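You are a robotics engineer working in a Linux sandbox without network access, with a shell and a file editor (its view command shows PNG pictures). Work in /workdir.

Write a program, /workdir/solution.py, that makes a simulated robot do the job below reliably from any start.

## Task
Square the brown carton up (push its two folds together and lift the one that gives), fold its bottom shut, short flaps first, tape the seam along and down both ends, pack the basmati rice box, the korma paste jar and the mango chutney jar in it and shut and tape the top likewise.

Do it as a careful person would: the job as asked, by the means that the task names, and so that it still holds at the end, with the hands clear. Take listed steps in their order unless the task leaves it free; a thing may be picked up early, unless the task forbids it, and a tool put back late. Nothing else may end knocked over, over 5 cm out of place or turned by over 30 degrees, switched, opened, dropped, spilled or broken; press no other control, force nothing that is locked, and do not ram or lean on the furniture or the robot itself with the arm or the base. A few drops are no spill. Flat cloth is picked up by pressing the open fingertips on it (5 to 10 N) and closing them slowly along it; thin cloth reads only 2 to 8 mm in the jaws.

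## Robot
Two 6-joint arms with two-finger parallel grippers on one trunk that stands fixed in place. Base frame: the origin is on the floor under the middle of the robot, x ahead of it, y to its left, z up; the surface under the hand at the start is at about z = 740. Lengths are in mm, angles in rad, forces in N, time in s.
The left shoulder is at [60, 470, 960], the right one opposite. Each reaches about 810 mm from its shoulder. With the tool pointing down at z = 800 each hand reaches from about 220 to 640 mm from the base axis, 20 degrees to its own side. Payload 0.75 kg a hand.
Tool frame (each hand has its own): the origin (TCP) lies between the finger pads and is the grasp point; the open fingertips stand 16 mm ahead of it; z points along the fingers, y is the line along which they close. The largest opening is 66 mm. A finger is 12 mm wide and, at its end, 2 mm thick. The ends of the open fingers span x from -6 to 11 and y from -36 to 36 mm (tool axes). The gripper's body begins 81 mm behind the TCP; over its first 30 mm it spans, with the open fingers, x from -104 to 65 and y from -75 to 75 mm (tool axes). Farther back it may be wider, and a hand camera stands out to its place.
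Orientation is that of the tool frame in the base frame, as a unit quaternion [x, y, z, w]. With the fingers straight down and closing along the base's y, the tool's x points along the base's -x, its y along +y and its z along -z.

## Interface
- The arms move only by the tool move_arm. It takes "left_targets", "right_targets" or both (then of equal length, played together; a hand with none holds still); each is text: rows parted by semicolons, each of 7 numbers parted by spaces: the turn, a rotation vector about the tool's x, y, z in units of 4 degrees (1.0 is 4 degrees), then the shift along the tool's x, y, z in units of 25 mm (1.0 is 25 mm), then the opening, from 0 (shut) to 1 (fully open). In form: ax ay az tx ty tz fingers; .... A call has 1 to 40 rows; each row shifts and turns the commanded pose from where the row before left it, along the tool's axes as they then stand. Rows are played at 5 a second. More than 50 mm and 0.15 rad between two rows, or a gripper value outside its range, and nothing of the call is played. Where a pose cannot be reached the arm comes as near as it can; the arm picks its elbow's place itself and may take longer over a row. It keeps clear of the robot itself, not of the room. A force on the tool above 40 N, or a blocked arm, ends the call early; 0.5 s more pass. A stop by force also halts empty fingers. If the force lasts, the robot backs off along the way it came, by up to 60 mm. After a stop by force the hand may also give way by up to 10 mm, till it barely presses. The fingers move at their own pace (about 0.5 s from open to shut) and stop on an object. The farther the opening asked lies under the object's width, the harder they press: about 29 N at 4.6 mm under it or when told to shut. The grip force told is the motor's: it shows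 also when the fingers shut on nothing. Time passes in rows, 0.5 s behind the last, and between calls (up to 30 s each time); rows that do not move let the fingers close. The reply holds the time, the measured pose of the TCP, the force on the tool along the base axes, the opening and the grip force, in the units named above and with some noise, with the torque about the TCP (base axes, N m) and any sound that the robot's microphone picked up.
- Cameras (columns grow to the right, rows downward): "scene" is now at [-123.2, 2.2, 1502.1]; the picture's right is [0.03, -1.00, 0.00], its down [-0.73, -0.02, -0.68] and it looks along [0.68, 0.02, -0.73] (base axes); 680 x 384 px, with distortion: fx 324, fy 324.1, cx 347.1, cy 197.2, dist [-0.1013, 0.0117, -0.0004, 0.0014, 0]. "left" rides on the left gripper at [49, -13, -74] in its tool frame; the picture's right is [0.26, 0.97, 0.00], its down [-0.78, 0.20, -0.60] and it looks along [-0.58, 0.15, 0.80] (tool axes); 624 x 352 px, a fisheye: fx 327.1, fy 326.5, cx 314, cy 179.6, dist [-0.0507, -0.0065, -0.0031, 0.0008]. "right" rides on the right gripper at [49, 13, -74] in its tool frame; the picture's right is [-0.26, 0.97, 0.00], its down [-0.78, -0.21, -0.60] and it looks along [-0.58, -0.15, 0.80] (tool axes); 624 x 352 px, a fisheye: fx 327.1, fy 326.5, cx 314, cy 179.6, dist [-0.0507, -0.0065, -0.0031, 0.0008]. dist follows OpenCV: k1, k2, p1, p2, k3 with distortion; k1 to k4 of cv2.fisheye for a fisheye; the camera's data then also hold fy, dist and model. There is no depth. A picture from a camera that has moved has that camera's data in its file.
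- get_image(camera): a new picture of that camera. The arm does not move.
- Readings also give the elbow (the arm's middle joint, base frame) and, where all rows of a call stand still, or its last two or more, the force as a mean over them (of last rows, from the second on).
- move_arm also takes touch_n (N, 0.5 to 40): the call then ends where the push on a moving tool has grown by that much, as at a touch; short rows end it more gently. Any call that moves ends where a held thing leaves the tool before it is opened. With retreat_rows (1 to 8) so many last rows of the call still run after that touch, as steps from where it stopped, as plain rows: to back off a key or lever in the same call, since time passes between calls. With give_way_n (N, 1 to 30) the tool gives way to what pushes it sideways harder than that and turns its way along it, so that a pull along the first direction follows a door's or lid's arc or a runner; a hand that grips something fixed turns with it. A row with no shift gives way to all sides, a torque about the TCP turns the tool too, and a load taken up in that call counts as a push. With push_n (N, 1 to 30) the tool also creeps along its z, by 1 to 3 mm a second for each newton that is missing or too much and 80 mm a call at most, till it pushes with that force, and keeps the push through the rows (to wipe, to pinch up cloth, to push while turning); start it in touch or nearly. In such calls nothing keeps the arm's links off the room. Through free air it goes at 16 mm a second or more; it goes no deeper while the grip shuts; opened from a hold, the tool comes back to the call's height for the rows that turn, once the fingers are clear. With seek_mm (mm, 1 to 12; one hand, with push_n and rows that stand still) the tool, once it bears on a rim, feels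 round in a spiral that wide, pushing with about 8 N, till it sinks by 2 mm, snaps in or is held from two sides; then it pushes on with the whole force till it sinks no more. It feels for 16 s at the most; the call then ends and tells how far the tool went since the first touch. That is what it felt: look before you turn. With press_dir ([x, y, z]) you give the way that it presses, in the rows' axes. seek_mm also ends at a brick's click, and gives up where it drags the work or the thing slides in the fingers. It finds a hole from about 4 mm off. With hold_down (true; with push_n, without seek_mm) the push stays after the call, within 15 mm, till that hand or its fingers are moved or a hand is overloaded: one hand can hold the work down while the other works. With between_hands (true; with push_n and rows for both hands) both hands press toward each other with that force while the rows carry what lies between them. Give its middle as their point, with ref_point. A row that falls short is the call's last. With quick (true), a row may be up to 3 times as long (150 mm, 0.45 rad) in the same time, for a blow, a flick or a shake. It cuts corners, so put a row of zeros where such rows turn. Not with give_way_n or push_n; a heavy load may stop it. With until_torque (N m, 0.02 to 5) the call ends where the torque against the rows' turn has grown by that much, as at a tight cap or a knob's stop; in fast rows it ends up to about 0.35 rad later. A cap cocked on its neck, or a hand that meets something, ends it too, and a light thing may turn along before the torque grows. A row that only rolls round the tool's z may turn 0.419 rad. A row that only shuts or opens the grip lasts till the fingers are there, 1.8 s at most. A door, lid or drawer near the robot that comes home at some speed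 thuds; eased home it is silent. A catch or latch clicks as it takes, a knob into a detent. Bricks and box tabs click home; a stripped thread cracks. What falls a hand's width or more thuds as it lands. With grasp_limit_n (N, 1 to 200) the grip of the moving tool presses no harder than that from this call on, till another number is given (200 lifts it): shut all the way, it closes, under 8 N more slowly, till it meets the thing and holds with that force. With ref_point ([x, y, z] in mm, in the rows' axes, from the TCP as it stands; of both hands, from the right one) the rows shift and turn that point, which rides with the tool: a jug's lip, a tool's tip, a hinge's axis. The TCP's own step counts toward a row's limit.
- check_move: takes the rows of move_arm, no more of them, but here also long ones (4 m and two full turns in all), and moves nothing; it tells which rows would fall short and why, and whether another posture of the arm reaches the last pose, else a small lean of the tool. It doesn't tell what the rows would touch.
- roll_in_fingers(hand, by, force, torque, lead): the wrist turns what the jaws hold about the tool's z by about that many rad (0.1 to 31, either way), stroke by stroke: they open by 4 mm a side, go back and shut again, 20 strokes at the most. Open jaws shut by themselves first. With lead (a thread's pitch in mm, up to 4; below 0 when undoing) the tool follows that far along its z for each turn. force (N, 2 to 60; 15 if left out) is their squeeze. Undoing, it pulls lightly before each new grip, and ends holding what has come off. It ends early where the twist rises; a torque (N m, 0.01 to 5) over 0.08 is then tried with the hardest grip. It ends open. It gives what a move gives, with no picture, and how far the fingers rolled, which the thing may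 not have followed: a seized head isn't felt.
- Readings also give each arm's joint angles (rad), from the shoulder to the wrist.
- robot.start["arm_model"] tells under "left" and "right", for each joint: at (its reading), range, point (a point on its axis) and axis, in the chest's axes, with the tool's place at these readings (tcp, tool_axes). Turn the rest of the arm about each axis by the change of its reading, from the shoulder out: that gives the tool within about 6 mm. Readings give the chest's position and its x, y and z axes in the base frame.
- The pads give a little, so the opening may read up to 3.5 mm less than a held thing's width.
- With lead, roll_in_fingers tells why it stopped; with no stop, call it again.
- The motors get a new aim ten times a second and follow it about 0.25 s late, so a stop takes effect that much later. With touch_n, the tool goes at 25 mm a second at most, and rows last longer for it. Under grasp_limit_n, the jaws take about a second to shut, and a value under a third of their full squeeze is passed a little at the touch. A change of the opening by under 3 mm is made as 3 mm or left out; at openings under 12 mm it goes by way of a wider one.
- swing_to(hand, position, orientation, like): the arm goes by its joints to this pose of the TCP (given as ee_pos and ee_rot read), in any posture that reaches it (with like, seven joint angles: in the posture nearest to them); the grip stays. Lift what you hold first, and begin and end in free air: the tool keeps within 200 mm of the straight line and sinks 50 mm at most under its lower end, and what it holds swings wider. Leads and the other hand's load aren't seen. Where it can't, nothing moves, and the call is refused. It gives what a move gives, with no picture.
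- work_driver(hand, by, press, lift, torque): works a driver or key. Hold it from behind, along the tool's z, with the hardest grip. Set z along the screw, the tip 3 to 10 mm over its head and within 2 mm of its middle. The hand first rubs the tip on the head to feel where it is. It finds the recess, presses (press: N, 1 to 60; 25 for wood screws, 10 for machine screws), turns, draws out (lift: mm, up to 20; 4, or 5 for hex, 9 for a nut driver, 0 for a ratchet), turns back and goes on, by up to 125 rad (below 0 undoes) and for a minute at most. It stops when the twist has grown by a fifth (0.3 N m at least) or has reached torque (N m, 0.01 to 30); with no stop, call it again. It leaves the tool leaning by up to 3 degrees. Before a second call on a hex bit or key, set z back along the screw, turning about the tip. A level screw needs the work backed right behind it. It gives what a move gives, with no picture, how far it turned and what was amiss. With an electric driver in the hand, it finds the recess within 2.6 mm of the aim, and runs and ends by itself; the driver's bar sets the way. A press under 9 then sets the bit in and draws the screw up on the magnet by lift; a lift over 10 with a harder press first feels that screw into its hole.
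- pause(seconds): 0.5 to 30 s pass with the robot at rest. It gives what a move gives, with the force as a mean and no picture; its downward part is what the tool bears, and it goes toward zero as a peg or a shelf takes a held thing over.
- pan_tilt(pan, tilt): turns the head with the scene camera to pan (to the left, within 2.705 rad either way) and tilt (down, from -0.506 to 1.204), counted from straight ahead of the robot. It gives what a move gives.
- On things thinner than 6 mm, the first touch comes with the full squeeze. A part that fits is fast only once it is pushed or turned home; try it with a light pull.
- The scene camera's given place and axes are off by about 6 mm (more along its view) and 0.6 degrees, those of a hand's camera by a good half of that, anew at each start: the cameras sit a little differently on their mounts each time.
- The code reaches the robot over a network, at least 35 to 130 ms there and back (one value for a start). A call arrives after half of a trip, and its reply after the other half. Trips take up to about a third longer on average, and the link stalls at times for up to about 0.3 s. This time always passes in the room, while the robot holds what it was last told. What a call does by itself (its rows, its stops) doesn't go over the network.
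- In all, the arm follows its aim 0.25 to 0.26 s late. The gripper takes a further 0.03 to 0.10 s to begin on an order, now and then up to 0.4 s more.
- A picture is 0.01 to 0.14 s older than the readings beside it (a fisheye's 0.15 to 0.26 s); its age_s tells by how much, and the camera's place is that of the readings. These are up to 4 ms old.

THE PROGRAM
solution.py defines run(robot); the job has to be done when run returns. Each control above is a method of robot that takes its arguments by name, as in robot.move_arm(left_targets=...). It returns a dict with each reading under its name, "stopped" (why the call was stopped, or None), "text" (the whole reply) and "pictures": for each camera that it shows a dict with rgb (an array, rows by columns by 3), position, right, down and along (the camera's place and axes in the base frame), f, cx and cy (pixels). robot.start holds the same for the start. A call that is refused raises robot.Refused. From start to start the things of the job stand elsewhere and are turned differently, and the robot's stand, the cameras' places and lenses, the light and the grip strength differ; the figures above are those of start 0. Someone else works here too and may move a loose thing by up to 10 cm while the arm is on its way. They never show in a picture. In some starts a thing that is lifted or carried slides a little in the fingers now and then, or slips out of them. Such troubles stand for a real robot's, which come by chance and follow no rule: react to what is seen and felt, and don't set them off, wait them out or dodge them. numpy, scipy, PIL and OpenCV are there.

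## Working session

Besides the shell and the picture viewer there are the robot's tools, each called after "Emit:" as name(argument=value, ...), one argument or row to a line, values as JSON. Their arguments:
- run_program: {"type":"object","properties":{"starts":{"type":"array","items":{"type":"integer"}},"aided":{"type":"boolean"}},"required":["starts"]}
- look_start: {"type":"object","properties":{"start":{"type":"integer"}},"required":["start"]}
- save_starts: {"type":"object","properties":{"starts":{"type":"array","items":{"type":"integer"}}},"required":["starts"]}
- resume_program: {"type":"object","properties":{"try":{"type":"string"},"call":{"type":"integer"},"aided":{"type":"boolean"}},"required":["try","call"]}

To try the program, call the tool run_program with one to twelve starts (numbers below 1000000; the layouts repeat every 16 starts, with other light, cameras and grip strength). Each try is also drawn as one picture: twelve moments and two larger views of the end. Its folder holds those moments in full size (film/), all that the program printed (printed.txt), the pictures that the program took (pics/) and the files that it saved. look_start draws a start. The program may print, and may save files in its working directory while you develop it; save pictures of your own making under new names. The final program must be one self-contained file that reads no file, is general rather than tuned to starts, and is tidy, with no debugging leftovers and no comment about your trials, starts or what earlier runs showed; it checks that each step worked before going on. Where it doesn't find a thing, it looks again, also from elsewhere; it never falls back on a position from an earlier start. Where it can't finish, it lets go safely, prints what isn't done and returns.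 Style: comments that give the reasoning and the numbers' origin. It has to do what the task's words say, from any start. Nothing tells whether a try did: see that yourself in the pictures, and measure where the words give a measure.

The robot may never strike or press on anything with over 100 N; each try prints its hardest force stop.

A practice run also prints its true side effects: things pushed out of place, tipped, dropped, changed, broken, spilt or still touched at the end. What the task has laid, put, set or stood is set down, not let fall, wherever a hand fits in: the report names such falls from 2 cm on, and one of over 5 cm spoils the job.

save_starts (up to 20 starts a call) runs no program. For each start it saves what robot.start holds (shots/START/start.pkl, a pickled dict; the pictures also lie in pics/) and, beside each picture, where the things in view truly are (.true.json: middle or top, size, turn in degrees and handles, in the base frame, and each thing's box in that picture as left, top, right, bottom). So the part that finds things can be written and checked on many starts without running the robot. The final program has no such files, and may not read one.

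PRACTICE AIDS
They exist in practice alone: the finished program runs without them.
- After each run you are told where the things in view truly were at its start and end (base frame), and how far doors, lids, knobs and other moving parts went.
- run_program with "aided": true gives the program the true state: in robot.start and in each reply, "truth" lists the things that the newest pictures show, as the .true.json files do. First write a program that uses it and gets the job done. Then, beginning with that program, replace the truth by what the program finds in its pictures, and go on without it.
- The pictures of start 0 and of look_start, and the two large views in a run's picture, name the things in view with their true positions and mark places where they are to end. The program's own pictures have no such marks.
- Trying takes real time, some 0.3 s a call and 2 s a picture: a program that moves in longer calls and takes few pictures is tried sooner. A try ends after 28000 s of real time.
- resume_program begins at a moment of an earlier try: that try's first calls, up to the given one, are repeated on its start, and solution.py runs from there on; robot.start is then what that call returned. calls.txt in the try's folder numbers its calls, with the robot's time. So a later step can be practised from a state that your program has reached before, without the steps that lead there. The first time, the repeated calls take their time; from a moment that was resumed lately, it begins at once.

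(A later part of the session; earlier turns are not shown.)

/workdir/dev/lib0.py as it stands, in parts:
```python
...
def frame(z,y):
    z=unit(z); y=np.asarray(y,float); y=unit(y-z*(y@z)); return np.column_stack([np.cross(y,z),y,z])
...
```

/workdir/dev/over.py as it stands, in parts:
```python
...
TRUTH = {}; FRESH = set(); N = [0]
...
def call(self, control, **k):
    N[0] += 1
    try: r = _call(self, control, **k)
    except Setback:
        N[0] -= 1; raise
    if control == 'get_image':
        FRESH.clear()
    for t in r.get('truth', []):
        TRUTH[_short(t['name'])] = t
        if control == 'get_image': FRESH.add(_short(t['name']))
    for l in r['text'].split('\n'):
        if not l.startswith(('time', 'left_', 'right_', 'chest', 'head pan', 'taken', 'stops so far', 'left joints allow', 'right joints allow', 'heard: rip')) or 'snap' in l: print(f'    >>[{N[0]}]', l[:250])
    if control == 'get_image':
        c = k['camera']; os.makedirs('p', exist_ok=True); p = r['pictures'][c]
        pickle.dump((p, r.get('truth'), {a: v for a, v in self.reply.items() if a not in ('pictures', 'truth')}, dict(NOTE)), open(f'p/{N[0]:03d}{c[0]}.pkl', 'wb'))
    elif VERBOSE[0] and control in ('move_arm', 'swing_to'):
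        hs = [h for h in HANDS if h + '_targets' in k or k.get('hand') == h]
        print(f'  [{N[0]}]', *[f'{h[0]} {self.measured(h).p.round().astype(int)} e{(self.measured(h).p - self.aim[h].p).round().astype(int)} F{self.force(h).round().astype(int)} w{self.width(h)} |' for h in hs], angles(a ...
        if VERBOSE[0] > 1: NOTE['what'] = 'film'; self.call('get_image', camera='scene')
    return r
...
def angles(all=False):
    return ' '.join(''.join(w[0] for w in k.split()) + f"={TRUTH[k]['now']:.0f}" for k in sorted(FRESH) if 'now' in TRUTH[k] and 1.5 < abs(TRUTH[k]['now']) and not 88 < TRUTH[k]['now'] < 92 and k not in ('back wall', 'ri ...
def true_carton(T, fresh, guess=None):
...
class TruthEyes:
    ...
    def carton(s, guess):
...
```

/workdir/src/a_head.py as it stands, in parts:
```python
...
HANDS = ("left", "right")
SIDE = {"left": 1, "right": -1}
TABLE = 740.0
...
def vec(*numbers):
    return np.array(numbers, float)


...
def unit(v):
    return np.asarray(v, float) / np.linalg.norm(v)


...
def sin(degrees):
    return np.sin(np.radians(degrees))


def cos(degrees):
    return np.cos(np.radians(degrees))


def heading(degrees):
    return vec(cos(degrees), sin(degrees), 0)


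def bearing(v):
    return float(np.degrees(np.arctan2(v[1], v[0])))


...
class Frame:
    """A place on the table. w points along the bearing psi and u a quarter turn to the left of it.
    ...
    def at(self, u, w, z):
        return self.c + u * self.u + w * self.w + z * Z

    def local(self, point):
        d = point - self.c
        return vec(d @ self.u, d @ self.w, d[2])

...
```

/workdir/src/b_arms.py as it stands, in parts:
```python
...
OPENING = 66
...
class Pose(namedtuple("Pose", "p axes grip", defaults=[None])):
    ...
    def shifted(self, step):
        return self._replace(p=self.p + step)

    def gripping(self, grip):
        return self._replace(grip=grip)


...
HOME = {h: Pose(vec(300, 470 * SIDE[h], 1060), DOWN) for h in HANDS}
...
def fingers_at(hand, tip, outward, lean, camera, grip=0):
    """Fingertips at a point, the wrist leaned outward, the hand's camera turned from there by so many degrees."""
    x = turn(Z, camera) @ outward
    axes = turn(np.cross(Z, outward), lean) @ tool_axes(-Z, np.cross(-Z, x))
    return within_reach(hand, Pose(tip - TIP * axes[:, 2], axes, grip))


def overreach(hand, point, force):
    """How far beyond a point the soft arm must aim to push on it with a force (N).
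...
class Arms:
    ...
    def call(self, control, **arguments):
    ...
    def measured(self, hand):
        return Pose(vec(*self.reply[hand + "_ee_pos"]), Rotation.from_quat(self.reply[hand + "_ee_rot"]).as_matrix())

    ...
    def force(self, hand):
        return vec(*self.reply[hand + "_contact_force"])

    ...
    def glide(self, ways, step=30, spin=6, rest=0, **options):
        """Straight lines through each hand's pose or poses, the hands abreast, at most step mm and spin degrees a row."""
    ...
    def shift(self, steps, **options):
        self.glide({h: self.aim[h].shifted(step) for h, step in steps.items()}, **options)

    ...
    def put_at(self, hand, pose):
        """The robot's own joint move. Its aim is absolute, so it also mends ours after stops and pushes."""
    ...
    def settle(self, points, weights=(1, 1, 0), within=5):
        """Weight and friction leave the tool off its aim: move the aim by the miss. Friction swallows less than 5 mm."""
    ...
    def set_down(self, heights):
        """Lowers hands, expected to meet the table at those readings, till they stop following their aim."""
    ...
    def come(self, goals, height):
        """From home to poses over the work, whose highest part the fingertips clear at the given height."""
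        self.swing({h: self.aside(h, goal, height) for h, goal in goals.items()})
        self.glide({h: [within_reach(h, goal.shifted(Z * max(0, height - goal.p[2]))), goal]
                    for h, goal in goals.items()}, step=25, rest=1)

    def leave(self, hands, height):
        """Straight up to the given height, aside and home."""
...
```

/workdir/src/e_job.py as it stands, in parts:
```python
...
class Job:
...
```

```bash
cd /workdir && ./lg 200 | head -90
```

```text
#### 091_start2
== 2 fetch_all @69 t=105 real 0
   [70] lying [ 400.7 -248.2] psi -12.3 sh 2 flaps [0 0 0 0 0 0 0 0] tilt 0 z 742 
  [71] r [ 233 -504  900] e[1 1 0] F[ 1 -1  4] w0.0 | 
  [72] r [ 340 -528  784] e[ 0 -1 -1] F[ 1 -2  4] w0.0 | 
  [73] r [ 339 -528  766] e[-1 -1 -1] F[ 2 -1  4] w0.0 | 
  [74] r [ 338 -528  761] e[-2  0 -1] F[ 2 -1  4] w0.0 | 
  [75] r [ 338 -527  757] e[-2  0 -1] F[ 1 -1  4] w0.0 | 
  [76] r [ 338 -527  754] e[-2  0  0] F[ 2 -1  4] w0.0 | 
  [77] r [ 338 -527  753] e[-2  0  2] F[-4 -1 18] w0.0 | 
  [78] r [ 366 -385  754] e[-6 -2 -4] F[-5 -2  5] w0.0 | 
  [79] r [ 365 -398  760] e[-3  2 -8] F[ 7  0 -8] w0.0 | 
  [80] r [ 261 -423  897] e[ 1  2 -3] F[7 0 0] w0.0 | 
  [81] r [ 299 -470 1052] e[ 38 -46 152] F[ 0  0 -4] w0.0 | 
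   [83] lying [ 434.6 -129.8] psi -14.5 sh 2 flaps [0 0 0 0 0 0 0 0] tilt 0 z 742 
   [85] lying [ 434.6 -129.8] psi -14.5 sh 2 flaps [0 0 0 0 0 0 0 0] tilt 0 z 742 
  [86] l [393  86 891] e[-4  2 -9] F[-7  7  1] w0.0 | r [ 253 -429  897] e[-2  0 -3] F[7 0 0] w0.0 | 
  [87] l [467   8 778] e[-1  6 -8] F[-13  14   2] w0.0 | r [ 362 -406  786] e[-1  0  1] F[2 0 4] w0.0 | 
  [88] l [467   7 766] e[-2  5 -8] F[-10  11   3] w0.0 | r [ 362 -406  765] e[-1  0 -1] F[2 0 3] w0.0 | 
  [89] l [467   8 762] e[-2  6 -9] F[-11  11   3] w0.0 | r [ 361 -406  761] e[-2  0 -1] F[ 0 -1  4] w0.0 | 
  [90] l [468   6 760] e[-1  4 -7] F[-1  1  3] w0.0 | r [ 361 -406  757] e[-2  0 -1] F[-1 -1  5] w0.0 | 
  [91] l [469   6 759] e[ 0  4 -4] F[0 0 6] w0.0 | r [ 360 -406  753] e[-2  0  0] F[-2 -2  8] w0.0 | 
  [92] r [ 361 -406  753] e[-2  0  3] F[-8 -4 25] w0.0 | 
  [93] l [412  27 758] e[14  9  0] F[ 5  0 10] w0.0 | r [ 408 -350  754] e[ -2 -13  -4] F[-8 -7  2] w0.0 | 
  [94] l [406  46 759] e[ -9  -5 -15] F[  8 -14  -2] w0.0 | r [ 408 -370  757] e[ -7   0 -11] F[ 4  1 -7] w0.0 | 
  [95] l [343 137 886] e[ -1   2 -14] F[ 7 -7 -2] w0.0 | r [ 307 -399  895] e[-2  1 -5] F[ 7  1 -1] w0.0 | 
  [96] l [ 302  468 1056] e[-42 333 156] F[6 0 3] w0.0 | 
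  [97] r [ 299 -468 1052] e[-10 -68 152] F[ 2  0 -4] w0.0 | 
   [99] lying [422.2 -85.8] psi -2.0 sh 2 flaps [0 0 0 0 0 0 0 0] tilt 0 z 742 
   [101] lying [422.2 -85.8] psi -2.0 sh 2 flaps [0 0 0 0 0 0 0 0] tilt 0 z 742 
== 3 open_up @101 t=150 real 73
  [102] l [350 137 895] e[-5  4 -5] F[-7  6  1] w0.0 | r [ 306 -402  901] e[ 0 -1  1] F[1 1 5] w0.0 | 
  [103] l [426  51 779] e[ 0  1 -6] F[ 2 -3  4] w0.0 | r [ 412 -371  784] e[ 0  0 -1] F[3 0 4] w0.0 | 
  [104] l [426  52 769] e[-1  1 -4] F[ 1 -1  4] w0.0 | r [ 411 -371  765] e[-1  1 -2] F[-1  0  4] w0.0 | 
  [105] l [425  52 764] e[-2  2 -5] F[-1  0  3] w0.0 | r [ 411 -371  761] e[-1  1 -2] F[0 1 3] w0.0 | 
  [106] l [426  52 761] e[-1  2 -4] F[ 1 -1  4] w0.0 | r [ 411 -371  756] e[-1  1 -2] F[1 0 4] w0.0 | 
  [107] l [426  52 758] e[-1  2 -2] F[-2  4  9] w0.0 | r [ 410 -371  753] e[-2  0 -2] F[-2  1  2] w0.0 | 
  [108] l [426  52 758] e[-1  2  2] F[-3  5 13] w0.0 | r [ 410 -372  752] e[-2  0  1] F[-2 -2 11] w0.0 | 
  [109] l [430  43 758] e[15 21  0] F[-12  20  18] w0.0 | r [ 405 -348  752] e[-5 -5 -9] F[ 7  1 -4] w0.0 | 
touch 6.3 5.899999999999977 382.77360707565714
  [110] l [430  43 758] e[14 21  0] F[-12  20  19] w0.0 | r [ 404 -347  755] e[ -6  -4 -10] F[ 1 -1 -4] w0.0 | 
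touch 6.3 2.7000000000000455 381.7933735851333
  [111] l [430  42 758] e[14 21  0] F[-6 16 19] w0.0 | r [ 404 -347  757] e[ -6  -3 -10] F[ 7  0 -6] w0.0 | 
touch 6.3 0.6000000000000227 380.9657752216536
  [112] l [424  30 758] e[29 27  0] F[-6 18 15] w0.0 | r [ 406 -346  756] e[  1 -19 -11] F[ 6 -9  0] w0.0 | 
  [113] l [424  29 758] e[27 26 -5] F[ 0 11  8] w0.0 | r [ 411 -338  840] e[  7 -37 -12] F[ -1 -19  -3] w0.0 | 
span 367.1725449835913 368.21202907324226
  [114] l [423  28 758] e[8 6 0] F[-4  7 11] w0.0 | r [ 410 -349  761] e[ 0 -6 -4] F[ 1 -3  4] w0.0 | 
  [115] l [420  32 758] e[ 5 11  0] F[-15  21  19] w0.0 | r [ 408 -347  761] e[-2 -4 -6] F[2 0 2] w0.0 | 
touch 4.8 -4.7999999999999545 370.65894176551717
  [116] l [420  34 758] e[ 5 12  0] F[-11  17  18] w0.0 | r [ 409 -347  761] e[-2 -3 -3] F[-1  0  3] w0.0 | 
touch 4.8 -4.100000000000023 371.5440223107543
  [117] l [420  34 758] e[ 5 12  0] F[-17  22  20] w0.0 | r [ 408 -347  757] e[-2 -3 -4] F[-2 -1  4] w0.0 | 
touch 4.8 -0.2999999999999545 371.19319959690796
  [118] l [427  28 758] e[40 33  0] F[-2 19 15] w0.0 | r [ 411 -348  755] e[  8 -29  -6] F[  4 -15   6] w0.0 | 
  [119] l [426  28 758] e[39 33 -7] F[ 0 13  8] w0.0 | r [ 412 -342  831] e[ 10 -49 -14] F[ -2 -23  -3] w0.0 | 
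span 366.75818516683177 369.0594078031817
  [120] l [426  28 758] e[11  6  0] F[-1  4 11] w0.0 | r [ 410 -349  756] e[ 0 -5 -2] F[ 0 -3  5] w0.0 | 
  [121] l [422  31 758] e[7 9 0] F[-16  22  19] w0.0 | r [ 409 -350  755] e[-1 -6 -5] F[-3 -2  3] w0.0 | 
touch 7.6 4.2000000000000455 372.0401177555514
  [122] l [422  33 758] e[ 7 11  0] F[-16  22  20] w0.0 | r [ 408 -350  755] e[-2 -6 -9] F[ 6 -1 -2] w0.0 | 
touch 7.6 4.300000000000068 373.60080584946417
  [123] l [423  34 758] e[ 7 12  0] F[-14  19  21] w0.0 | r [ 407 -350  757] e[ -3  -6 -11] F[ 5 -1 -4] w0.0 | 
touch 7.6 2.7000000000000455 374.5644581858836
  [124] l [423  33 758] e[ 8 11  0] F[-16  23  21] w0.0 | r [ 405 -348  758] e[ -5  -4 -12] F[ 4  0 -5] w0.0 | 
touch 7.6 1.7000000000000455 372.26980980651064
  [125] l [423  33 758] e[ 8 11  0] F[-13  19  19] w0.0 | r [ 406 -348  759] e[ -4  -5 -12] F[ 6  1 -5] w0.0 | 
touch 7.6 0.20000000000004547 372.51080299369823
  [126] l [427  26 758] e[40 32  0] F[-5 21 16] w0.0 | r [ 410 -350  757] e[  7 -31 -14] F[  7 -13  -4] w0.0 | 
  [127] l [427  27 758] e[40 31 -7] F[-2 17 10] w0.0 | r [ 413 -341  839] e[ 11 -47 -16] F[ -2 -21  -2] w0.0 | 
span 367.19566111547385 367.7439209886763
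  [128] l [427  25 759] e[12  3  0] F[3 0 8] w0.0 | r [ 412 -352  764] e[ 2 -8 -4] F[ 0 -3  4] w0.0 | 
  [129] l [423  31 758] e[8 9 0] F[-11  16  19] w0.0 | r [ 410 -349  764] e[ 0 -5 -7] F[ 4 -1  1] w0.0 | 
touch 3.3 -8.700000000000045 370.7960356726686
  [130] l [423  31 758] e[8 9 0] F[-7 12 18] w0.0 | r [ 411 -350  758] e[ 1 -6 -6] F[-1 -2  3] w0.0 | 
touch 3.3 -3.1000000000000227 371.7225958673366
  [131] l [424  30 758] e[9 9 0] F[-8 12 20] w0.0 | r [ 412 -350  755] e[ 1 -7 -6] F[-2 -2  4] w0.0 | 
touch 3.3 -0.10000000000002274 371.4202201094949
  [132] l [428  26 758] e[46 36  0] F[-7 27 20] w0.0 | r [ 414 -350  753] e[ 12 -35  -8] F[  5 -17   5] w0.0 | 
  [133] l [428  26 759] e[45 35 -8] F[-1 18  8] w0.0 | r [ 416 -344  828] e[ 15 -54 -17] F[  0 -24  -3] w0.0 | 
span 367.21289671484533 368.8826512484585
  [134] l [428  25 759] e[13  4  0] F[ 1  0 10] w0.0 | r [ 411 -351  753] e[ 1 -8 -6] F[-1 -2  4] w0.0 | 
  [135] l [424  32 758] e[ 9 10  0] F[-15  21  20] w0.0 | r [ 410 -350  753] e[ 0 -7 -9] F[-1 -2  2] w0.0 | 
touch 6.3 5.2000000000000455 372.7166542509527
  [136] l [425  31 758] e[10  9  0] F[-18  23  21] w0.0 | r [ 408 -350  753] e[ -2  -6 -12] F[ 2 -1 -3] w0.0 | 
touch 6.3 4.899999999999977 371.86979757076796
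  [137] l [425  31 758] e[10  9  0] F[-15  21  20] w0.0 | r [ 408 -349  755] e[ -2  -6 -14] F[ 4 -1 -6] w0.0 | 
touch 6.3 2.7000000000000455 371.3541125477417
  [138] l [425  32 758] e[10 10  0] F[-12  16  20] w0.0 | r [ 409 -349  759] e[ -1  -6 -13] F[ 4  0 -4] w0.0 | 
touch 6.3 -0.7999999999999545 371.87647813171566
```

```bash
cd /workdir && for r in 087_start10 088_start10 089_start10; do echo "## $r"; cut -c1-220 runs/$r/log.txt | grep -v '>>' | head -30; done; cat work/crop.py; cat dev/geo.py
```

```text
## 087_start10
== 2 open_up @37 t=48 real 69
   [39] lying [445.1 -55. ] psi 0.0 sh 2 flaps [0 0 0 0 0 0 0 0] tilt 0 z 742 
  [40] l [361 168 897] e[-7  8 -3] F[-6  5  2] w0.0 | r [ 339 -378  901] e[-2 -1  1] F[2 0 4] w0.0 | 
  [41] l [446  84 782] e[ 0  3 -4] F[2 0 3] w0.0 | r [ 446 -343  783] e[ 1  0 -2] F[ 3 -1  4] w0.0 | 
  [42] l [444  84 766] e[-1  3 -2] F[ 2 -2  4] w0.0 | r [ 445 -343  764] e[-1  0 -2] F[1 1 5] w0.0 | 
  [43] l [443  84 760] e[-2  3 -5] F[-3  2  3] w0.0 | r [ 444 -343  760] e[-1  0 -2] F[ 2 -1  3] w0.0 | 
  [44] l [444  84 757] e[-1  3 -4] F[ 1 -1  4] w0.0 | r [ 444 -344  758] e[-1 -1  0] F[ 0 -1 10] w0.0 | 
  [45] l [444  84 756] e[-1  3 -1] F[0 2 7] w0.0 | r [ 444 -344  758] e[-1 -1  4] F[-3 -4 20] w0.0 | 
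  [46] l [449  69 756] e[35 41  2] F[ 2 -3  3] w0.0 | r [ 448 -337  760] e[ 14 -47   4] F[2 0 2] w0.0 | 
    getattr(job, Job.STEPS[i])()
    
  File "solution.py", line 591, in open_up
    through(poses(met, 0, 0), poses(met, 0, 15), step=6, rest=1)
    
  File "solution.py", line 586, in through
    arms.glide({h: [way[h].shifted(offset[h]) for way in ways] for h in HANDS}, **options)
    
  File "solution.py", line 273, in glide
    self.play({h: path[1:] + path[-1:] * rest for h, path in paths.items()}, **options)
    
  File "solution.py", line 259, in play
    raise Setback(reply["stopped"] or "an arm fell short of its way")
<run_path>.Setback: stopped in row 10 (right hand): the force on the tool passed its limit at 44 N (the readings are from after the stop); the commanded pose is now the measured one

## 088_start10
== 2 open_up @37 t=48 real 0
   [39] lying [445.1 -55. ] psi 0.0 sh 2 flaps [0 0 0 0 0 0 0 0] tilt 0 z 742 
  [40] l [360 168 898] e[-8  9 -2] F[-7  6  1] w0.0 | r [ 340 -379  900] e[-1 -1  0] F[2 0 5] w0.0 | 
  [41] l [446  84 782] e[ 1  3 -3] F[1 0 4] w0.0 | r [ 446 -344  782] e[ 0 -1 -3] F[ 1 -1  4] w0.0 | 
  [42] l [444  84 765] e[-1  3 -3] F[ 2 -1  4] w0.0 | r [ 444 -344  764] e[-1 -1 -2] F[2 0 4] w0.0 | 
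  [43] l [443  85 760] e[-2  3 -4] F[-2  2  3] w0.0 | r [ 444 -344  760] e[-1 -1 -2] F[2 1 4] w0.0 | 
  [44] l [443  84 756] e[-2  3 -4] F[-2  2  4] w0.0 | r [ 444 -344  758] e[-1 -1  0] F[ 2 -1  8] w0.0 | 
  [45] l [444  84 755] e[-1  3 -1] F[ 2  1 10] w0.0 | r [ 445 -344  758] e[-1 -1  4] F[-1 -3 17] w0.0 | 
  [46] l [449  70 756] e[35 43  0] F[-10  27  21] w0.0 | r [ 440 -314  758] e[  6 -24  -5] F[  1 -12  11] w0.0 | 
  [47] l [449  70 756] e[19 26 -4] F[-5 16 14] w0.0 | r [ 445 -299  856] e[  7 -37 -16] F[ -1 -15  -3] w0.0 | 
span 384.32071242648374 382.4003530333099
  [48] l [449  69 756] e[45 49 -3] F[-1 22 20] w0.0 | r [ 411 -294  871] e[  1  -7 -11] F[10  0 -3] w0.0 | 
  [49] l [447  72 754] e[42 44 -4] F[0 1 2] w0.0 | r [ 437 -282  906] e[ 29 -96 -10] F[4 1 2] w0.0 | 
    getattr(job, Job.STEPS[i])()
    
  File "solution.py", line 599, in open_up
    through(poses(LYING_AT, 62, 6, 30), poses(LYING_AT, 75, 6, 40), poses(LYING_AT, 92, 6, 40), step=8, spin=3, rest=2)
    
  File "solution.py", line 588, in through
    arms.glide({h: [way[h].shifted(offset[h]) for way in ways] for h in HANDS}, **options)
    
  File "solution.py", line 273, in glide
    self.play({h: path[1:] + path[-1:] * rest for h, path in paths.items()}, **options)
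    
  File "solution.py", line 259, in play
    raise Setback(reply["stopped"] or "an arm fell short of its way")
<run_path>.Setback: stopped in row 13 (right hand): the arm was blocked; the commanded pose is now the measured one

## 089_start10
== 2 open_up @37 t=48 real 0
(24, 90, 0, -90, 0, 14) dz 0.0 -0.3 u 119.0 -259.0 F [ 4. 14. 13.] [  0. -12.  -8.] lift 26.0 shear 2.0 True z 750.0
(24, 90, 22, -90, 0, 14) dz -6.6 0.3 u 111.0 -262.0 F [ 0. 13. 10.] [  5. -11.  -6.] lift 29.0 shear 2.0 True z 750.0
(24, 90, 35, -90, 0, 14) stopped in row 2 (right hand): the force on the tool passed its limit at 41 N (the readings are from after the stop); the commanded pose is now the measured one
(24, 90, 35, -90, 6, 14) stopped in row 2 (right hand): the force on the tool passed its limit at 40 N (the readings are from after the stop); the commanded pose is now the measured one
(33, 90, 0, -90, 0, 14) dz 8.3 5.8 u 92.0 -255.0 F [-2.  9. 11.] [ 0. -8. -9.] lift 31.0 shear 2.0 True z 749.0
(33, 90, 22, -90, 0, 14) dz 3.1 1.0 u 77.0 -237.0 F [ 2. -0. -0.] [ 0.  0. -7.] lift 34.0 shear 2.0 True z 742.0
(33, 90, 35, -90, 0, 14) dz 1.1 1.4 u 73.0 -239.0 F [ 4. -3. -3.] [ 5.  2. -7.] lift 36.0 shear 2.0 True z 742.0
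(33, 90, 35, -90, 6, 14) dz 0.3 7.2 u 108.0 -264.0 F [10. 10.  1.] [  5. -10.  -8.] lift 34.0 shear 12.0 True z 742.0
(42, 90, 0, -90, 0, 14) dz 0.3 3.1 u 108.0 -267.0 F [14.  9.  2.] [ -4. -10.  -8.] lift 27.0 shear 2.0 True z 751.0
(42, 90, 22, -90, 0, 14) dz 0.3 4.0 u 108.0 -265.0 F [12. 10.  4.] [ -2. -10.  -8.] lift 28.0 shear 2.0 True z 751.0
(42, 90, 35, -90, 0, 14) dz 0.4 2.9 u 110.0 -262.0 F [ 8. 11.  2.] [ 5. -9. -9.] lift 30.0 shear 2.0 True z 750.0
(42, 90, 35, -90, 6, 14) dz -1.7 3.4 u 107.0 -265.0 F [14.  9.  2.] [  3. -10.  -7.] lift 31.0 shear 2.0 True z 751.0
== done @ 178 real 350
import sys,cv2,glob,os,numpy as np
# crop.py cam x0 y0 w h scale cols [run]
cam=sys.argv[1]; x0,y0,w,h=map(int,sys.argv[2:6]); s=float(sys.argv[6]); cols=int(sys.argv[7])
d=glob.glob('/workdir/runs/'+sys.argv[8]+'*')[0] if len(sys.argv)>8 else max(glob.glob('/workdir/runs/*'),key=os.path.getmtime)
ims=[]
for f in sorted(glob.glob(d+f'/p/*{cam}.png')):
    im=cv2.resize(cv2.imread(f)[y0:y0+h,x0:x0+w],None,fx=s,fy=s,interpolation=cv2.INTER_CUBIC); cv2.putText(im,os.path.basename(f)[:-4],(3,14),0,.5,(0,255,255),1); ims.append(im)
while len(ims)%cols: ims.append(ims[0]*0)
cv2.imwrite('/workdir/work/m.png',np.vstack([np.hstack(ims[i:i+cols]) for i in range(0,len(ims),cols)]))
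class Cam:
    def __init__(s,p):
        s.p=np.array(p['position'],float); R=np.column_stack([p['right'],p['down'],p['along']]); u,_,vt=np.linalg.svd(R); s.R=u@vt
        s.f=V(p['f'],p['fy']); s.c=V(p['cx'],p['cy']); s.k=np.array(p['dist']); s.fish=p['model']=='fisheye'; s.rgb=p.get('rgb')
    def proj(s,P):
        q=(np.asarray(P,float)-s.p)@s.R; x,y,z=q[...,0],q[...,1],q[...,2]; k=s.k
        if s.fish:
            r=np.hypot(x,y)+1e-9; t=np.arctan2(r,z); d=t*(1+k[0]*t**2+k[1]*t**4+k[2]*t**6+k[3]*t**8)/r; u,v=x*d,y*d
        else:
            x,y=x/z,y/z; r=x*x+y*y; d=1+k[0]*r+k[1]*r*r+k[4]*r**3
            u=x*d+2*k[2]*x*y+k[3]*(r+2*x*x); v=y*d+k[2]*(r+2*y*y)+2*k[3]*x*y
        return np.stack([u,v],-1)*s.f+s.c
    def ray(s,uv):
        uv=np.asarray(uv,float); K=np.array([[s.f[0],0,s.c[0]],[0,s.f[1],s.c[1]],[0,0,1]]); a=uv.reshape(-1,1,2)
        n=(cv2.fisheye.undistortPoints(a,K,s.k) if s.fish else cv2.undistortPoints(a,K,s.k)).reshape(uv.shape)
        d=np.concatenate([n,np.ones(n.shape[:-1]+(1,))],-1)@s.R.T; return d/np.linalg.norm(d,axis=-1,keepdims=True)
    def at(s,uv,z):
        d=s.ray(uv); return s.p+d*((z-s.p[2])/d[...,2:])
UP,FORE,HAND=305.9,300.0,199.7
def ik(h,p,R,flip=False):
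    """returns waist, shoulder, elbow, roll, pitch, twist (deg) + elbow pos; None if out of reach"""
    S=V(60,470 if h=='left' else -470,960); W=p-HAND*R[:,2]; d=W-S; r=np.hypot(*d[:2]); L=np.linalg.norm(d)
    if L>UP+FORE-3: return None
    az=np.arctan2(d[1],d[0]); e=V(np.cos(az),np.sin(az),0); side=np.cross(Z,e)
    a=np.arctan2(d[2],r)+np.arccos((UP**2+L*L-FORE**2)/(2*UP*L)); E=S+UP*(e*np.cos(a)+Z*np.sin(a)); f=(W-E)/FORE
    sh=np.pi/2-a-np.arctan2(60,300); el=np.pi/2-np.arctan2(f[2],f@e)-sh
    up=np.cross(f,side); z=R[:,2]; pitch=np.arccos(np.clip(f@z,-1,1)); roll=np.arctan2(z@side,-(z@up))
    if flip: pitch=-pitch; roll=roll-np.pi*np.sign(roll)
    ax=side*np.cos(roll)+up*np.sin(roll); tw=np.arctan2(np.cross(ax,R[:,1])@z,ax@R[:,1])
    return np.degrees([az,sh,el,roll,pitch,tw]),E

LO=V(-170,-102,4,-172,-103,-172); HI=V(170,68,176,172,124,172)
def limits(h,poses,flip=False):
    prev=None
    for i,(p,R,*_) in enumerate(poses):
        q=ik(h,p,R,flip)
        if q is None: return f'row {i} too far {p}'
        q=q[0]
        if prev is not None: q=prev+(q-prev+180)%360-180
        if i and ((q<LO)|(q>HI)).any(): return f'row {i} joints {q}'
        if prev is not None and np.abs(q-prev).max()>45: return f'row {i} jump {prev} {q}'
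        prev=q
def gunR(phi,s=Y,n=-Z):
    gx=np.cos(np.radians(phi))*n+np.sin(np.radians(phi))*s; gy=np.sin(np.radians(phi))*n-np.cos(np.radians(phi))*s
    return np.column_stack([-gx,gy,np.cross(-gx,gy)])
def readings(h,q):
    q=np.radians(q); s=-1 if h=='left' else 1
    return [float(x) for x in (s*q[0],q[1],0,q[2],s*q[3],q[4],s*q[5])]
def swing(b,h,p,R,flip):
    q=ik(h,np.asarray(p,float),R,flip)[0]
    b.call('swing_to',hand=h,position=[float(x) for x in p],orientation=[float(x) for x in Rot.from_matrix(R).as_quat()],like=readings(h,q))
    b.cmd[h][:2]=[np.array(p,float),R]; b.save()
def fk(h,q):
    az,sh,el,roll,pitch,tw=np.radians(q); S=V(60,470 if h=='left' else -470,960)
    e=V(np.cos(az),np.sin(az),0); side=np.cross(Z,e); a=np.pi/2-sh-np.arctan2(60,300); c=np.pi/2-el-sh
    E=S+UP*(e*np.cos(a)+Z*np.sin(a)); f=e*np.cos(c)+Z*np.sin(c); W=E+FORE*f; up=np.cross(f,side)
    z=f*np.cos(pitch)+(side*np.sin(roll)-up*np.cos(roll))*np.sin(pitch); ax=side*np.cos(roll)+up*np.sin(roll)
    y=ax*np.cos(tw)+np.cross(z,ax)*np.sin(tw)
    return W+HAND*z,np.column_stack([np.cross(y,z),y,z])
def qnow(b,h):
    j=np.degrees(b.last[h+'_joint angles']); s=-1 if h=='left' else 1
    m=V(s*j[0],j[1],j[3],s*j[4],j[5],s*j[6]); q=ik(h,*b.cmd[h][:2],m[4]<0)[0]
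    return m+(q-m+180)%360-180
def jposes(h,qs,g,step=35,turn=7):
    out=[]
    for q0,q1 in zip(qs,qs[1:]):
        n=2
        while True:
            P=[fk(h,q0+(q1-q0)*t) for t in np.linspace(0,1,n+1)]
            if all(np.linalg.norm(a[0]-c[0])<step and np.degrees(Rot.from_matrix(a[1].T@c[1]).magnitude())<turn for a,c in zip(P,P[1:])) and np.abs(q1-q0).max()/n<12: break
            n+=max(1,n//5)
        out+=[(p,R,g) for p,R in P[1:]]
    return out
def jmove(b,h,*qs,pts=(V(0,0,16),),hold=0,floor=800):
    P=jposes(h,[qnow(b,h)]+[np.array(q,float) for q in qs],b.cmd[h][2]); low=min((p+R@x)[2] for p,R,_ in P for x in pts)
    if low<floor: raise RuntimeError(f'jmove too low {low}')
    return b.play({h:P+P[-1:]*hold},check=False)
def best(h,p,R,b):
    """R or R turned half round, whichever is nearer in twist"""
    q=qnow(b,h); return min((R,R@rot(Z,180)),key=lambda Q:abs(ik(h,p,Q)[0][5]-q[5]))
def goto(b,h,p,R,flip=False,**k):
    return jmove(b,h,ik(h,np.asarray(p,float),R,flip)[0],**k)
def cframe(T):
    l=np.array(T['left wall']['centre']); r=np.array(T['right wall']['centre']); u=unit((l-r)*[1,1,0]); return (l+r)/2*[1,1,0],u,np.cross(u,Z)
def sd(a): return np.sin(np.radians(a))
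def cd(a): return np.cos(np.radians(a))
def iframe(T):
    t=T['inside']; u=V(cd(t['yaw']),sd(t['yaw']),0); u*=np.sign(u[1]); return np.array(t['top'])*[1,1,0],u,np.cross(u,Z)
CAM={'left':(V(49,-13,-74),unit([-.58,.15,.8])),'right':(V(49,13,-74),unit([-.58,-.15,.8]))}
def aim(h,eye,target,xhint):
    """tool pose that puts the hand camera at eye, looking at target, tool x toward xhint"""
    o,a=CAM[h]; d=unit(np.asarray(target,float)-eye)
    A=frame(a,np.cross(a,X)); B=frame(d,np.cross(d,xhint)); R=B@A.T
    return np.asarray(eye,float)-R@o,R
RO=V(-185,-45,0)
def gun(b,c,u,w):
    g=b.T['red tape gun']; C=np.array(g['centre']); H=np.array(g['handles'][0]); d=H-C
    ang=np.degrees(np.arctan2(-(d@u),d[2]))+np.degrees(np.arctan2(17,93))
    gx=-Z*cd(ang)+u*sd(ang); gy=-Z*sd(ang)-u*cd(ang); r=C+138*gx-55*gy-c
    print('      phi %.0f roller u%.0f w%.0f z%.0f'%(ang,r@u,r@w,r[2]),[k for k in b.fresh if 'tape' in k and 'gun' not in k], b.T['inside']['top'],b.T['inside']['yaw'])
```

```bash
cd /workdir && cat > dev/x_open.py <<'EOF'

def trial(job, ll, rl, g):
    arms = job.arms; arms.call('get_image', camera='scene'); frame = tframe() if {'back wall','left wall'} <= FRESH else job.carton.frame
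    def poses(angle, push, gap=0, up=0, lgap=0):
        fold = {"left": frame.at(112 + lgap, 0, TABLE + up + 1), "right": frame.at(-110 - 152 * cos(angle) - gap - (g / 2 + 2) * cos(rl), 0, TABLE + (g / 2 + 2) * sin(rl) + 152 * sin(angle) + up)}
        line = unit(fold["left"] - fold["right"])
        fold['left'] += overreach('left', fold['left'], -0.7 * push * line); fold['right'] += overreach('right', fold['right'], push * line)
        return dict(left=fingers_at('left', fold['left'], frame.u, ll, 90), right=fingers_at('right', fold['right'], -frame.u, rl, -90, g / OPENING))
    hov = poses(0, 0, 14, 30, 12)
    if arms.aim['left'].p[2] > 1000: arms.come(hov, TABLE + 160)
    else: arms.glide(hov, step=15)
    arms.settle({h: p.p for h, p in hov.items()})
    beside = poses(0, 0, 14, 0, 12); arms.set_down({h: p.p[2] + 2 for h, p in beside.items()}); z0 = {h: arms.measured(h).p[2] for h in HANDS}
    off = {h: Z * (z0[h] - 2 - beside[h].p[2]) for h in HANDS}
    def through(*ways, **o): arms.glide({h: [w[h].shifted(off[h]) for w in ways] for h in HANDS}, **o)
    def state():
        return ' '.join(f"{h[0]}:u{frame.local(arms.measured(h).p + 16 * arms.measured(h).axes[:, 2])[0]:.0f} dz{arms.measured(h).p[2] - z0[h]:.1f} F{arms.force(h) @ frame.u:.0f},{arms.force(h)[2]:.0f}" for h in HANDS)
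    print((ll, rl, g), 'z0', *np.round(list(z0.values())), frame.c[:2].round(), round(frame.psi), state())
    off['right'] += 5 * Z
    through(poses(0, 0, -12, 0, 12), poses(0, 8, -12, 0, 12), step=7, rest=1); print('   in', state())
    for push in (6, 9, 12, 15, 19, 23):
        through(poses(10, push, -12, 0, 12), step=7, rest=2); arms.call('get_image', camera='right'); print('   ', push, TRUTH['left wall']['now'] if 'left wall' in FRESH else TRUTH['back wall']['now'], state())
        if TRUTH['left wall']['now'] > 6: break
    through(poses(-2, 3, -12, 0, 12), poses(0, 0, 14, 3, 12), poses(0, 0, 14, 20, 25), step=10)
    arms.leave(HANDS, TABLE + 160)
def tframe():
    c = vec(*TRUTH['back wall']['centre']); l = vec(*TRUTH['left wall']['centre']); psi = bearing(l - c) - 90
    return Frame(l - 35 * heading(psi + 90), psi)
def open_up(job):
    for a in TRIALS:
        try: trial(job, *a)
        except Setback as e:
            print(a, e)
            for h in HANDS: job.arms.aim[h] = job.arms.measured(h).gripping(0)
            job.arms.shift({h: 25 * SIDE[h] * Y + 30 * Z for h in HANDS})
            for h in HANDS: job.arms.put_at(h, HOME[h])
Job.open_up = open_up
TRIALS = [(36, 25, 16.6), (36, 25, 12), (28, 25, 16.6), (36, 25, 21)]
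EOF
./bld last=3 from=091_start2@101 x=dev/x_open.py
```

```text
(no output)
```

Emit:
resume_program(
  try="091_start2",
  call=101,
  aided=true,
)

```text
start 2: the program ran to its end; ended at 273 s after 100 calls; force stops 0; side effects: none; picture: runs/092_start2/film.png
truly, at the start (base frame, mm): brown carton middle [401.0, -248.0, 742.0], turned -102.0 degrees; basmati rice box middle [400.0, 42.0, 773.0], turned 103.0 degrees; brown carton inside top [357.0, -239.0, 818.0], turned -102.0 degrees; korma paste jar middle [312.0, 194.0, 773.0], turned 125.0 degrees; mango chutney jar middle [545.0, 93.0, 773.0], turned -130.0 degrees; lid middle [312.0, 194.0, 802.0], turned 125.0 degrees; brown carton left bottom flap middle [325.0, -196.0, 748.0], turned to 0.0 degrees (shut 90.0, open 0.0); brown carton front bottom flap middle [314.0, -229.0, 742.0], turned to 0.0 degrees (shut 90.0, open 0.0); brown carton left wall middle [408.0, -214.0, 748.0], turned to 2.0 degrees (shut 90.0, open 0.0); gold star middle [395.0, 245.0, 777.0], turned -90.0 degrees; brown carton back bottom flap middle [282.0, -376.0, 751.0], turned to 0.0 degrees (shut 90.0, open 0.0); lid middle [545.0, 93.0, 802.0], turned -130.0 degrees; brown carton left top flap middle [491.0, -232.0, 748.0], turned to 0.0 degrees (shut 90.0, open 0.0); brown carton front top flap middle [487.0, -267.0, 742.0], turned to 0.0 degrees (shut 90.0, open 0.0); brown carton back wall middle [369.0, -395.0, 751.0], turned to 178.0 degrees (shut 90.0, open 0.0); wooden bead middle [330.0, 306.0, 752.0], turned 90.0 degrees
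truly, at the end (base frame, mm): brown carton middle [384.0, -135.0, 742.0], turned -84.0 degrees; basmati rice box middle [503.0, 191.0, 773.0], turned 171.0 degrees; brown carton inside top [340.0, -140.0, 818.0], turned -84.0 degrees; korma paste jar middle [302.0, 217.0, 773.0], turned 122.0 degrees; mango chutney jar middle [261.0, 296.0, 773.0], turned -139.0 degrees; lid middle [261.0, 296.0, 802.0], turned -139.0 degrees; wooden bead middle [330.0, 430.0, 752.0], turned 90.0 degrees; wooden bead middle [330.0, 368.0, 752.0], turned 90.0 degrees; wooden bead middle [392.0, 399.0, 752.0], turned 90.0 degrees; wooden bead middle [392.0, 337.0, 752.0], turned 90.0 degrees; red candle middle [482.0, 408.0, 773.0], turned 90.0 degrees; wooden bead middle [330.0, 306.0, 752.0], turned 90.0 degrees; brown carton back bottom flap middle [311.0, -293.0, 751.0], turned to -0.5 degrees (shut 90.0, open 0.0); red tree stand middle [435.0, 610.0, 855.0], turned -90.0 degrees; white candle middle [482.0, 363.0, 773.0], turned 90.0 degrees; lid middle [302.0, 217.0, 802.0], turned 122.0 degrees
truly, parts that move: brown carton left bottom flap turns from 90 (shut) to 0 (open) degrees: 0 at the start, 0 to 0.2 on the way, 0.2 at the end; brown carton front bottom flap turns from 90 (shut) to 0 (open) degrees: 0 at the start, 0 to 0.2 on the way, 0.2 at the end; brown carton left wall turns from 90 (shut) to 0 (open) degrees: 2 at the start, 2 to 8.4 on the way, 2 at the end; brown carton back bottom flap turns from 90 (shut) to 0 (open) degrees: 0 at the start, -0.5 to 0 on the way, -0.5 at the end; brown carton left top flap turns from 90 (shut) to 0 (open) degrees: 0 at the start, 0 to 0.3 on the way, 0.3 at the end; brown carton front top flap turns from 90 (shut) to 0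 (open) degrees: 0 at the start, 0 to 0.2 on the way, -0 at the end; brown carton back wall turns from 90 (shut) to 0 (open) degrees: 178 at the start, 171.6 to 178 on the way, 178 at the end; brown carton back top flap turns from 90 (shut) to 0 (open) degrees: 0 at the start, 0 to 0 on the way, 0 at the end
```

```bash
cd /workdir && ./rr 200
```

```text
#### 092_start2
== 3 open_up @101 t=150 real 63
(36, 25, 16.6) z0 754.0 755.0 [422. -86.] -2 l:u124 dz0.0 F8,14 r:u-285 dz0.0 F-1,8
   in l:u123 dz0.2 F9,14 r:u-255 dz-0.1 F-8,8
    6 2.0 l:u123 dz0.3 F5,12 r:u-256 dz18.4 F-3,-8
    9 2.0 l:u123 dz0.2 F5,12 r:u-255 dz18.4 F-6,-6
    12 2.0 l:u123 dz0.2 F9,15 r:u-255 dz18.4 F-8,-6
    15 2.0 l:u122 dz0.2 F12,16 r:u-255 dz18.1 F-11,-6
    19 8.4 l:u122 dz0.2 F16,17 r:u-254 dz17.1 F-15,-5
(36, 25, 12) z0 754.0 755.0 [422. -86.] -2 l:u127 dz0.0 F9,14 r:u-283 dz0.0 F-2,10
   in l:u126 dz0.1 F13,18 r:u-248 dz-0.4 F-2,4
    6 2.0 l:u126 dz0.1 F14,18 r:u-247 dz18.9 F1,-8
    9 2.0 l:u125 dz0.1 F15,18 r:u-241 dz20.2 F1,-7
    12 2.0 l:u124 dz0.1 F12,18 r:u-235 dz19.9 F2,-6
    15 2.0 l:u124 dz0.0 F13,17 r:u-230 dz19.5 F0,-6
    19 2.0 l:u122 dz0.2 F14,17 r:u-224 dz18.6 F1,-6
    23 2.0 l:u120 dz0.2 F15,15 r:u-216 dz18.0 F2,-6
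(28, 25, 16.6) z0 756.0 762.0 [422. -86.] -2 l:u127 dz0.0 F7,12 r:u-287 dz0.0 F-3,16
   in l:u127 dz-0.1 F14,23 r:u-250 dz-0.1 F-3,2
    6 2.0 l:u127 dz0.0 F18,21 r:u-247 dz19.8 F2,-6
    9 2.0 l:u127 dz0.1 F19,21 r:u-241 dz20.1 F1,-5
    12 2.0 l:u126 dz0.2 F18,21 r:u-236 dz19.5 F1,-5
    15 2.0 l:u125 dz0.0 F18,20 r:u-230 dz19.1 F1,-6
    19 2.0 l:u122 dz0.2 F14,17 r:u-224 dz18.6 F1,-6
    23 2.0 l:u121 dz0.5 F18,17 r:u-216 dz17.9 F2,-6
(36, 25, 21) z0 754.0 764.0 [422. -86.] -2 l:u124 dz0.0 F5,10 r:u-286 dz0.0 F-2,11
   in l:u123 dz-0.3 F8,15 r:u-252 dz-0.2 F-2,2
    6 2.0 l:u124 dz-0.3 F4,12 r:u-249 dz18.8 F1,-7
    9 2.0 l:u124 dz-0.2 F4,12 r:u-245 dz19.6 F1,-6
    12 2.0 l:u123 dz-0.2 F9,14 r:u-238 dz18.8 F1,-7
    15 2.0 l:u123 dz-0.2 F13,15 r:u-233 dz18.4 F0,-5
    19 2.0 l:u121 dz0.1 F13,16 r:u-225 dz18.5 F1,-5
    23 2.0 l:u118 dz0.0 F13,13 r:u-218 dz17.8 F2,-5
== done @ 201 real 291
```

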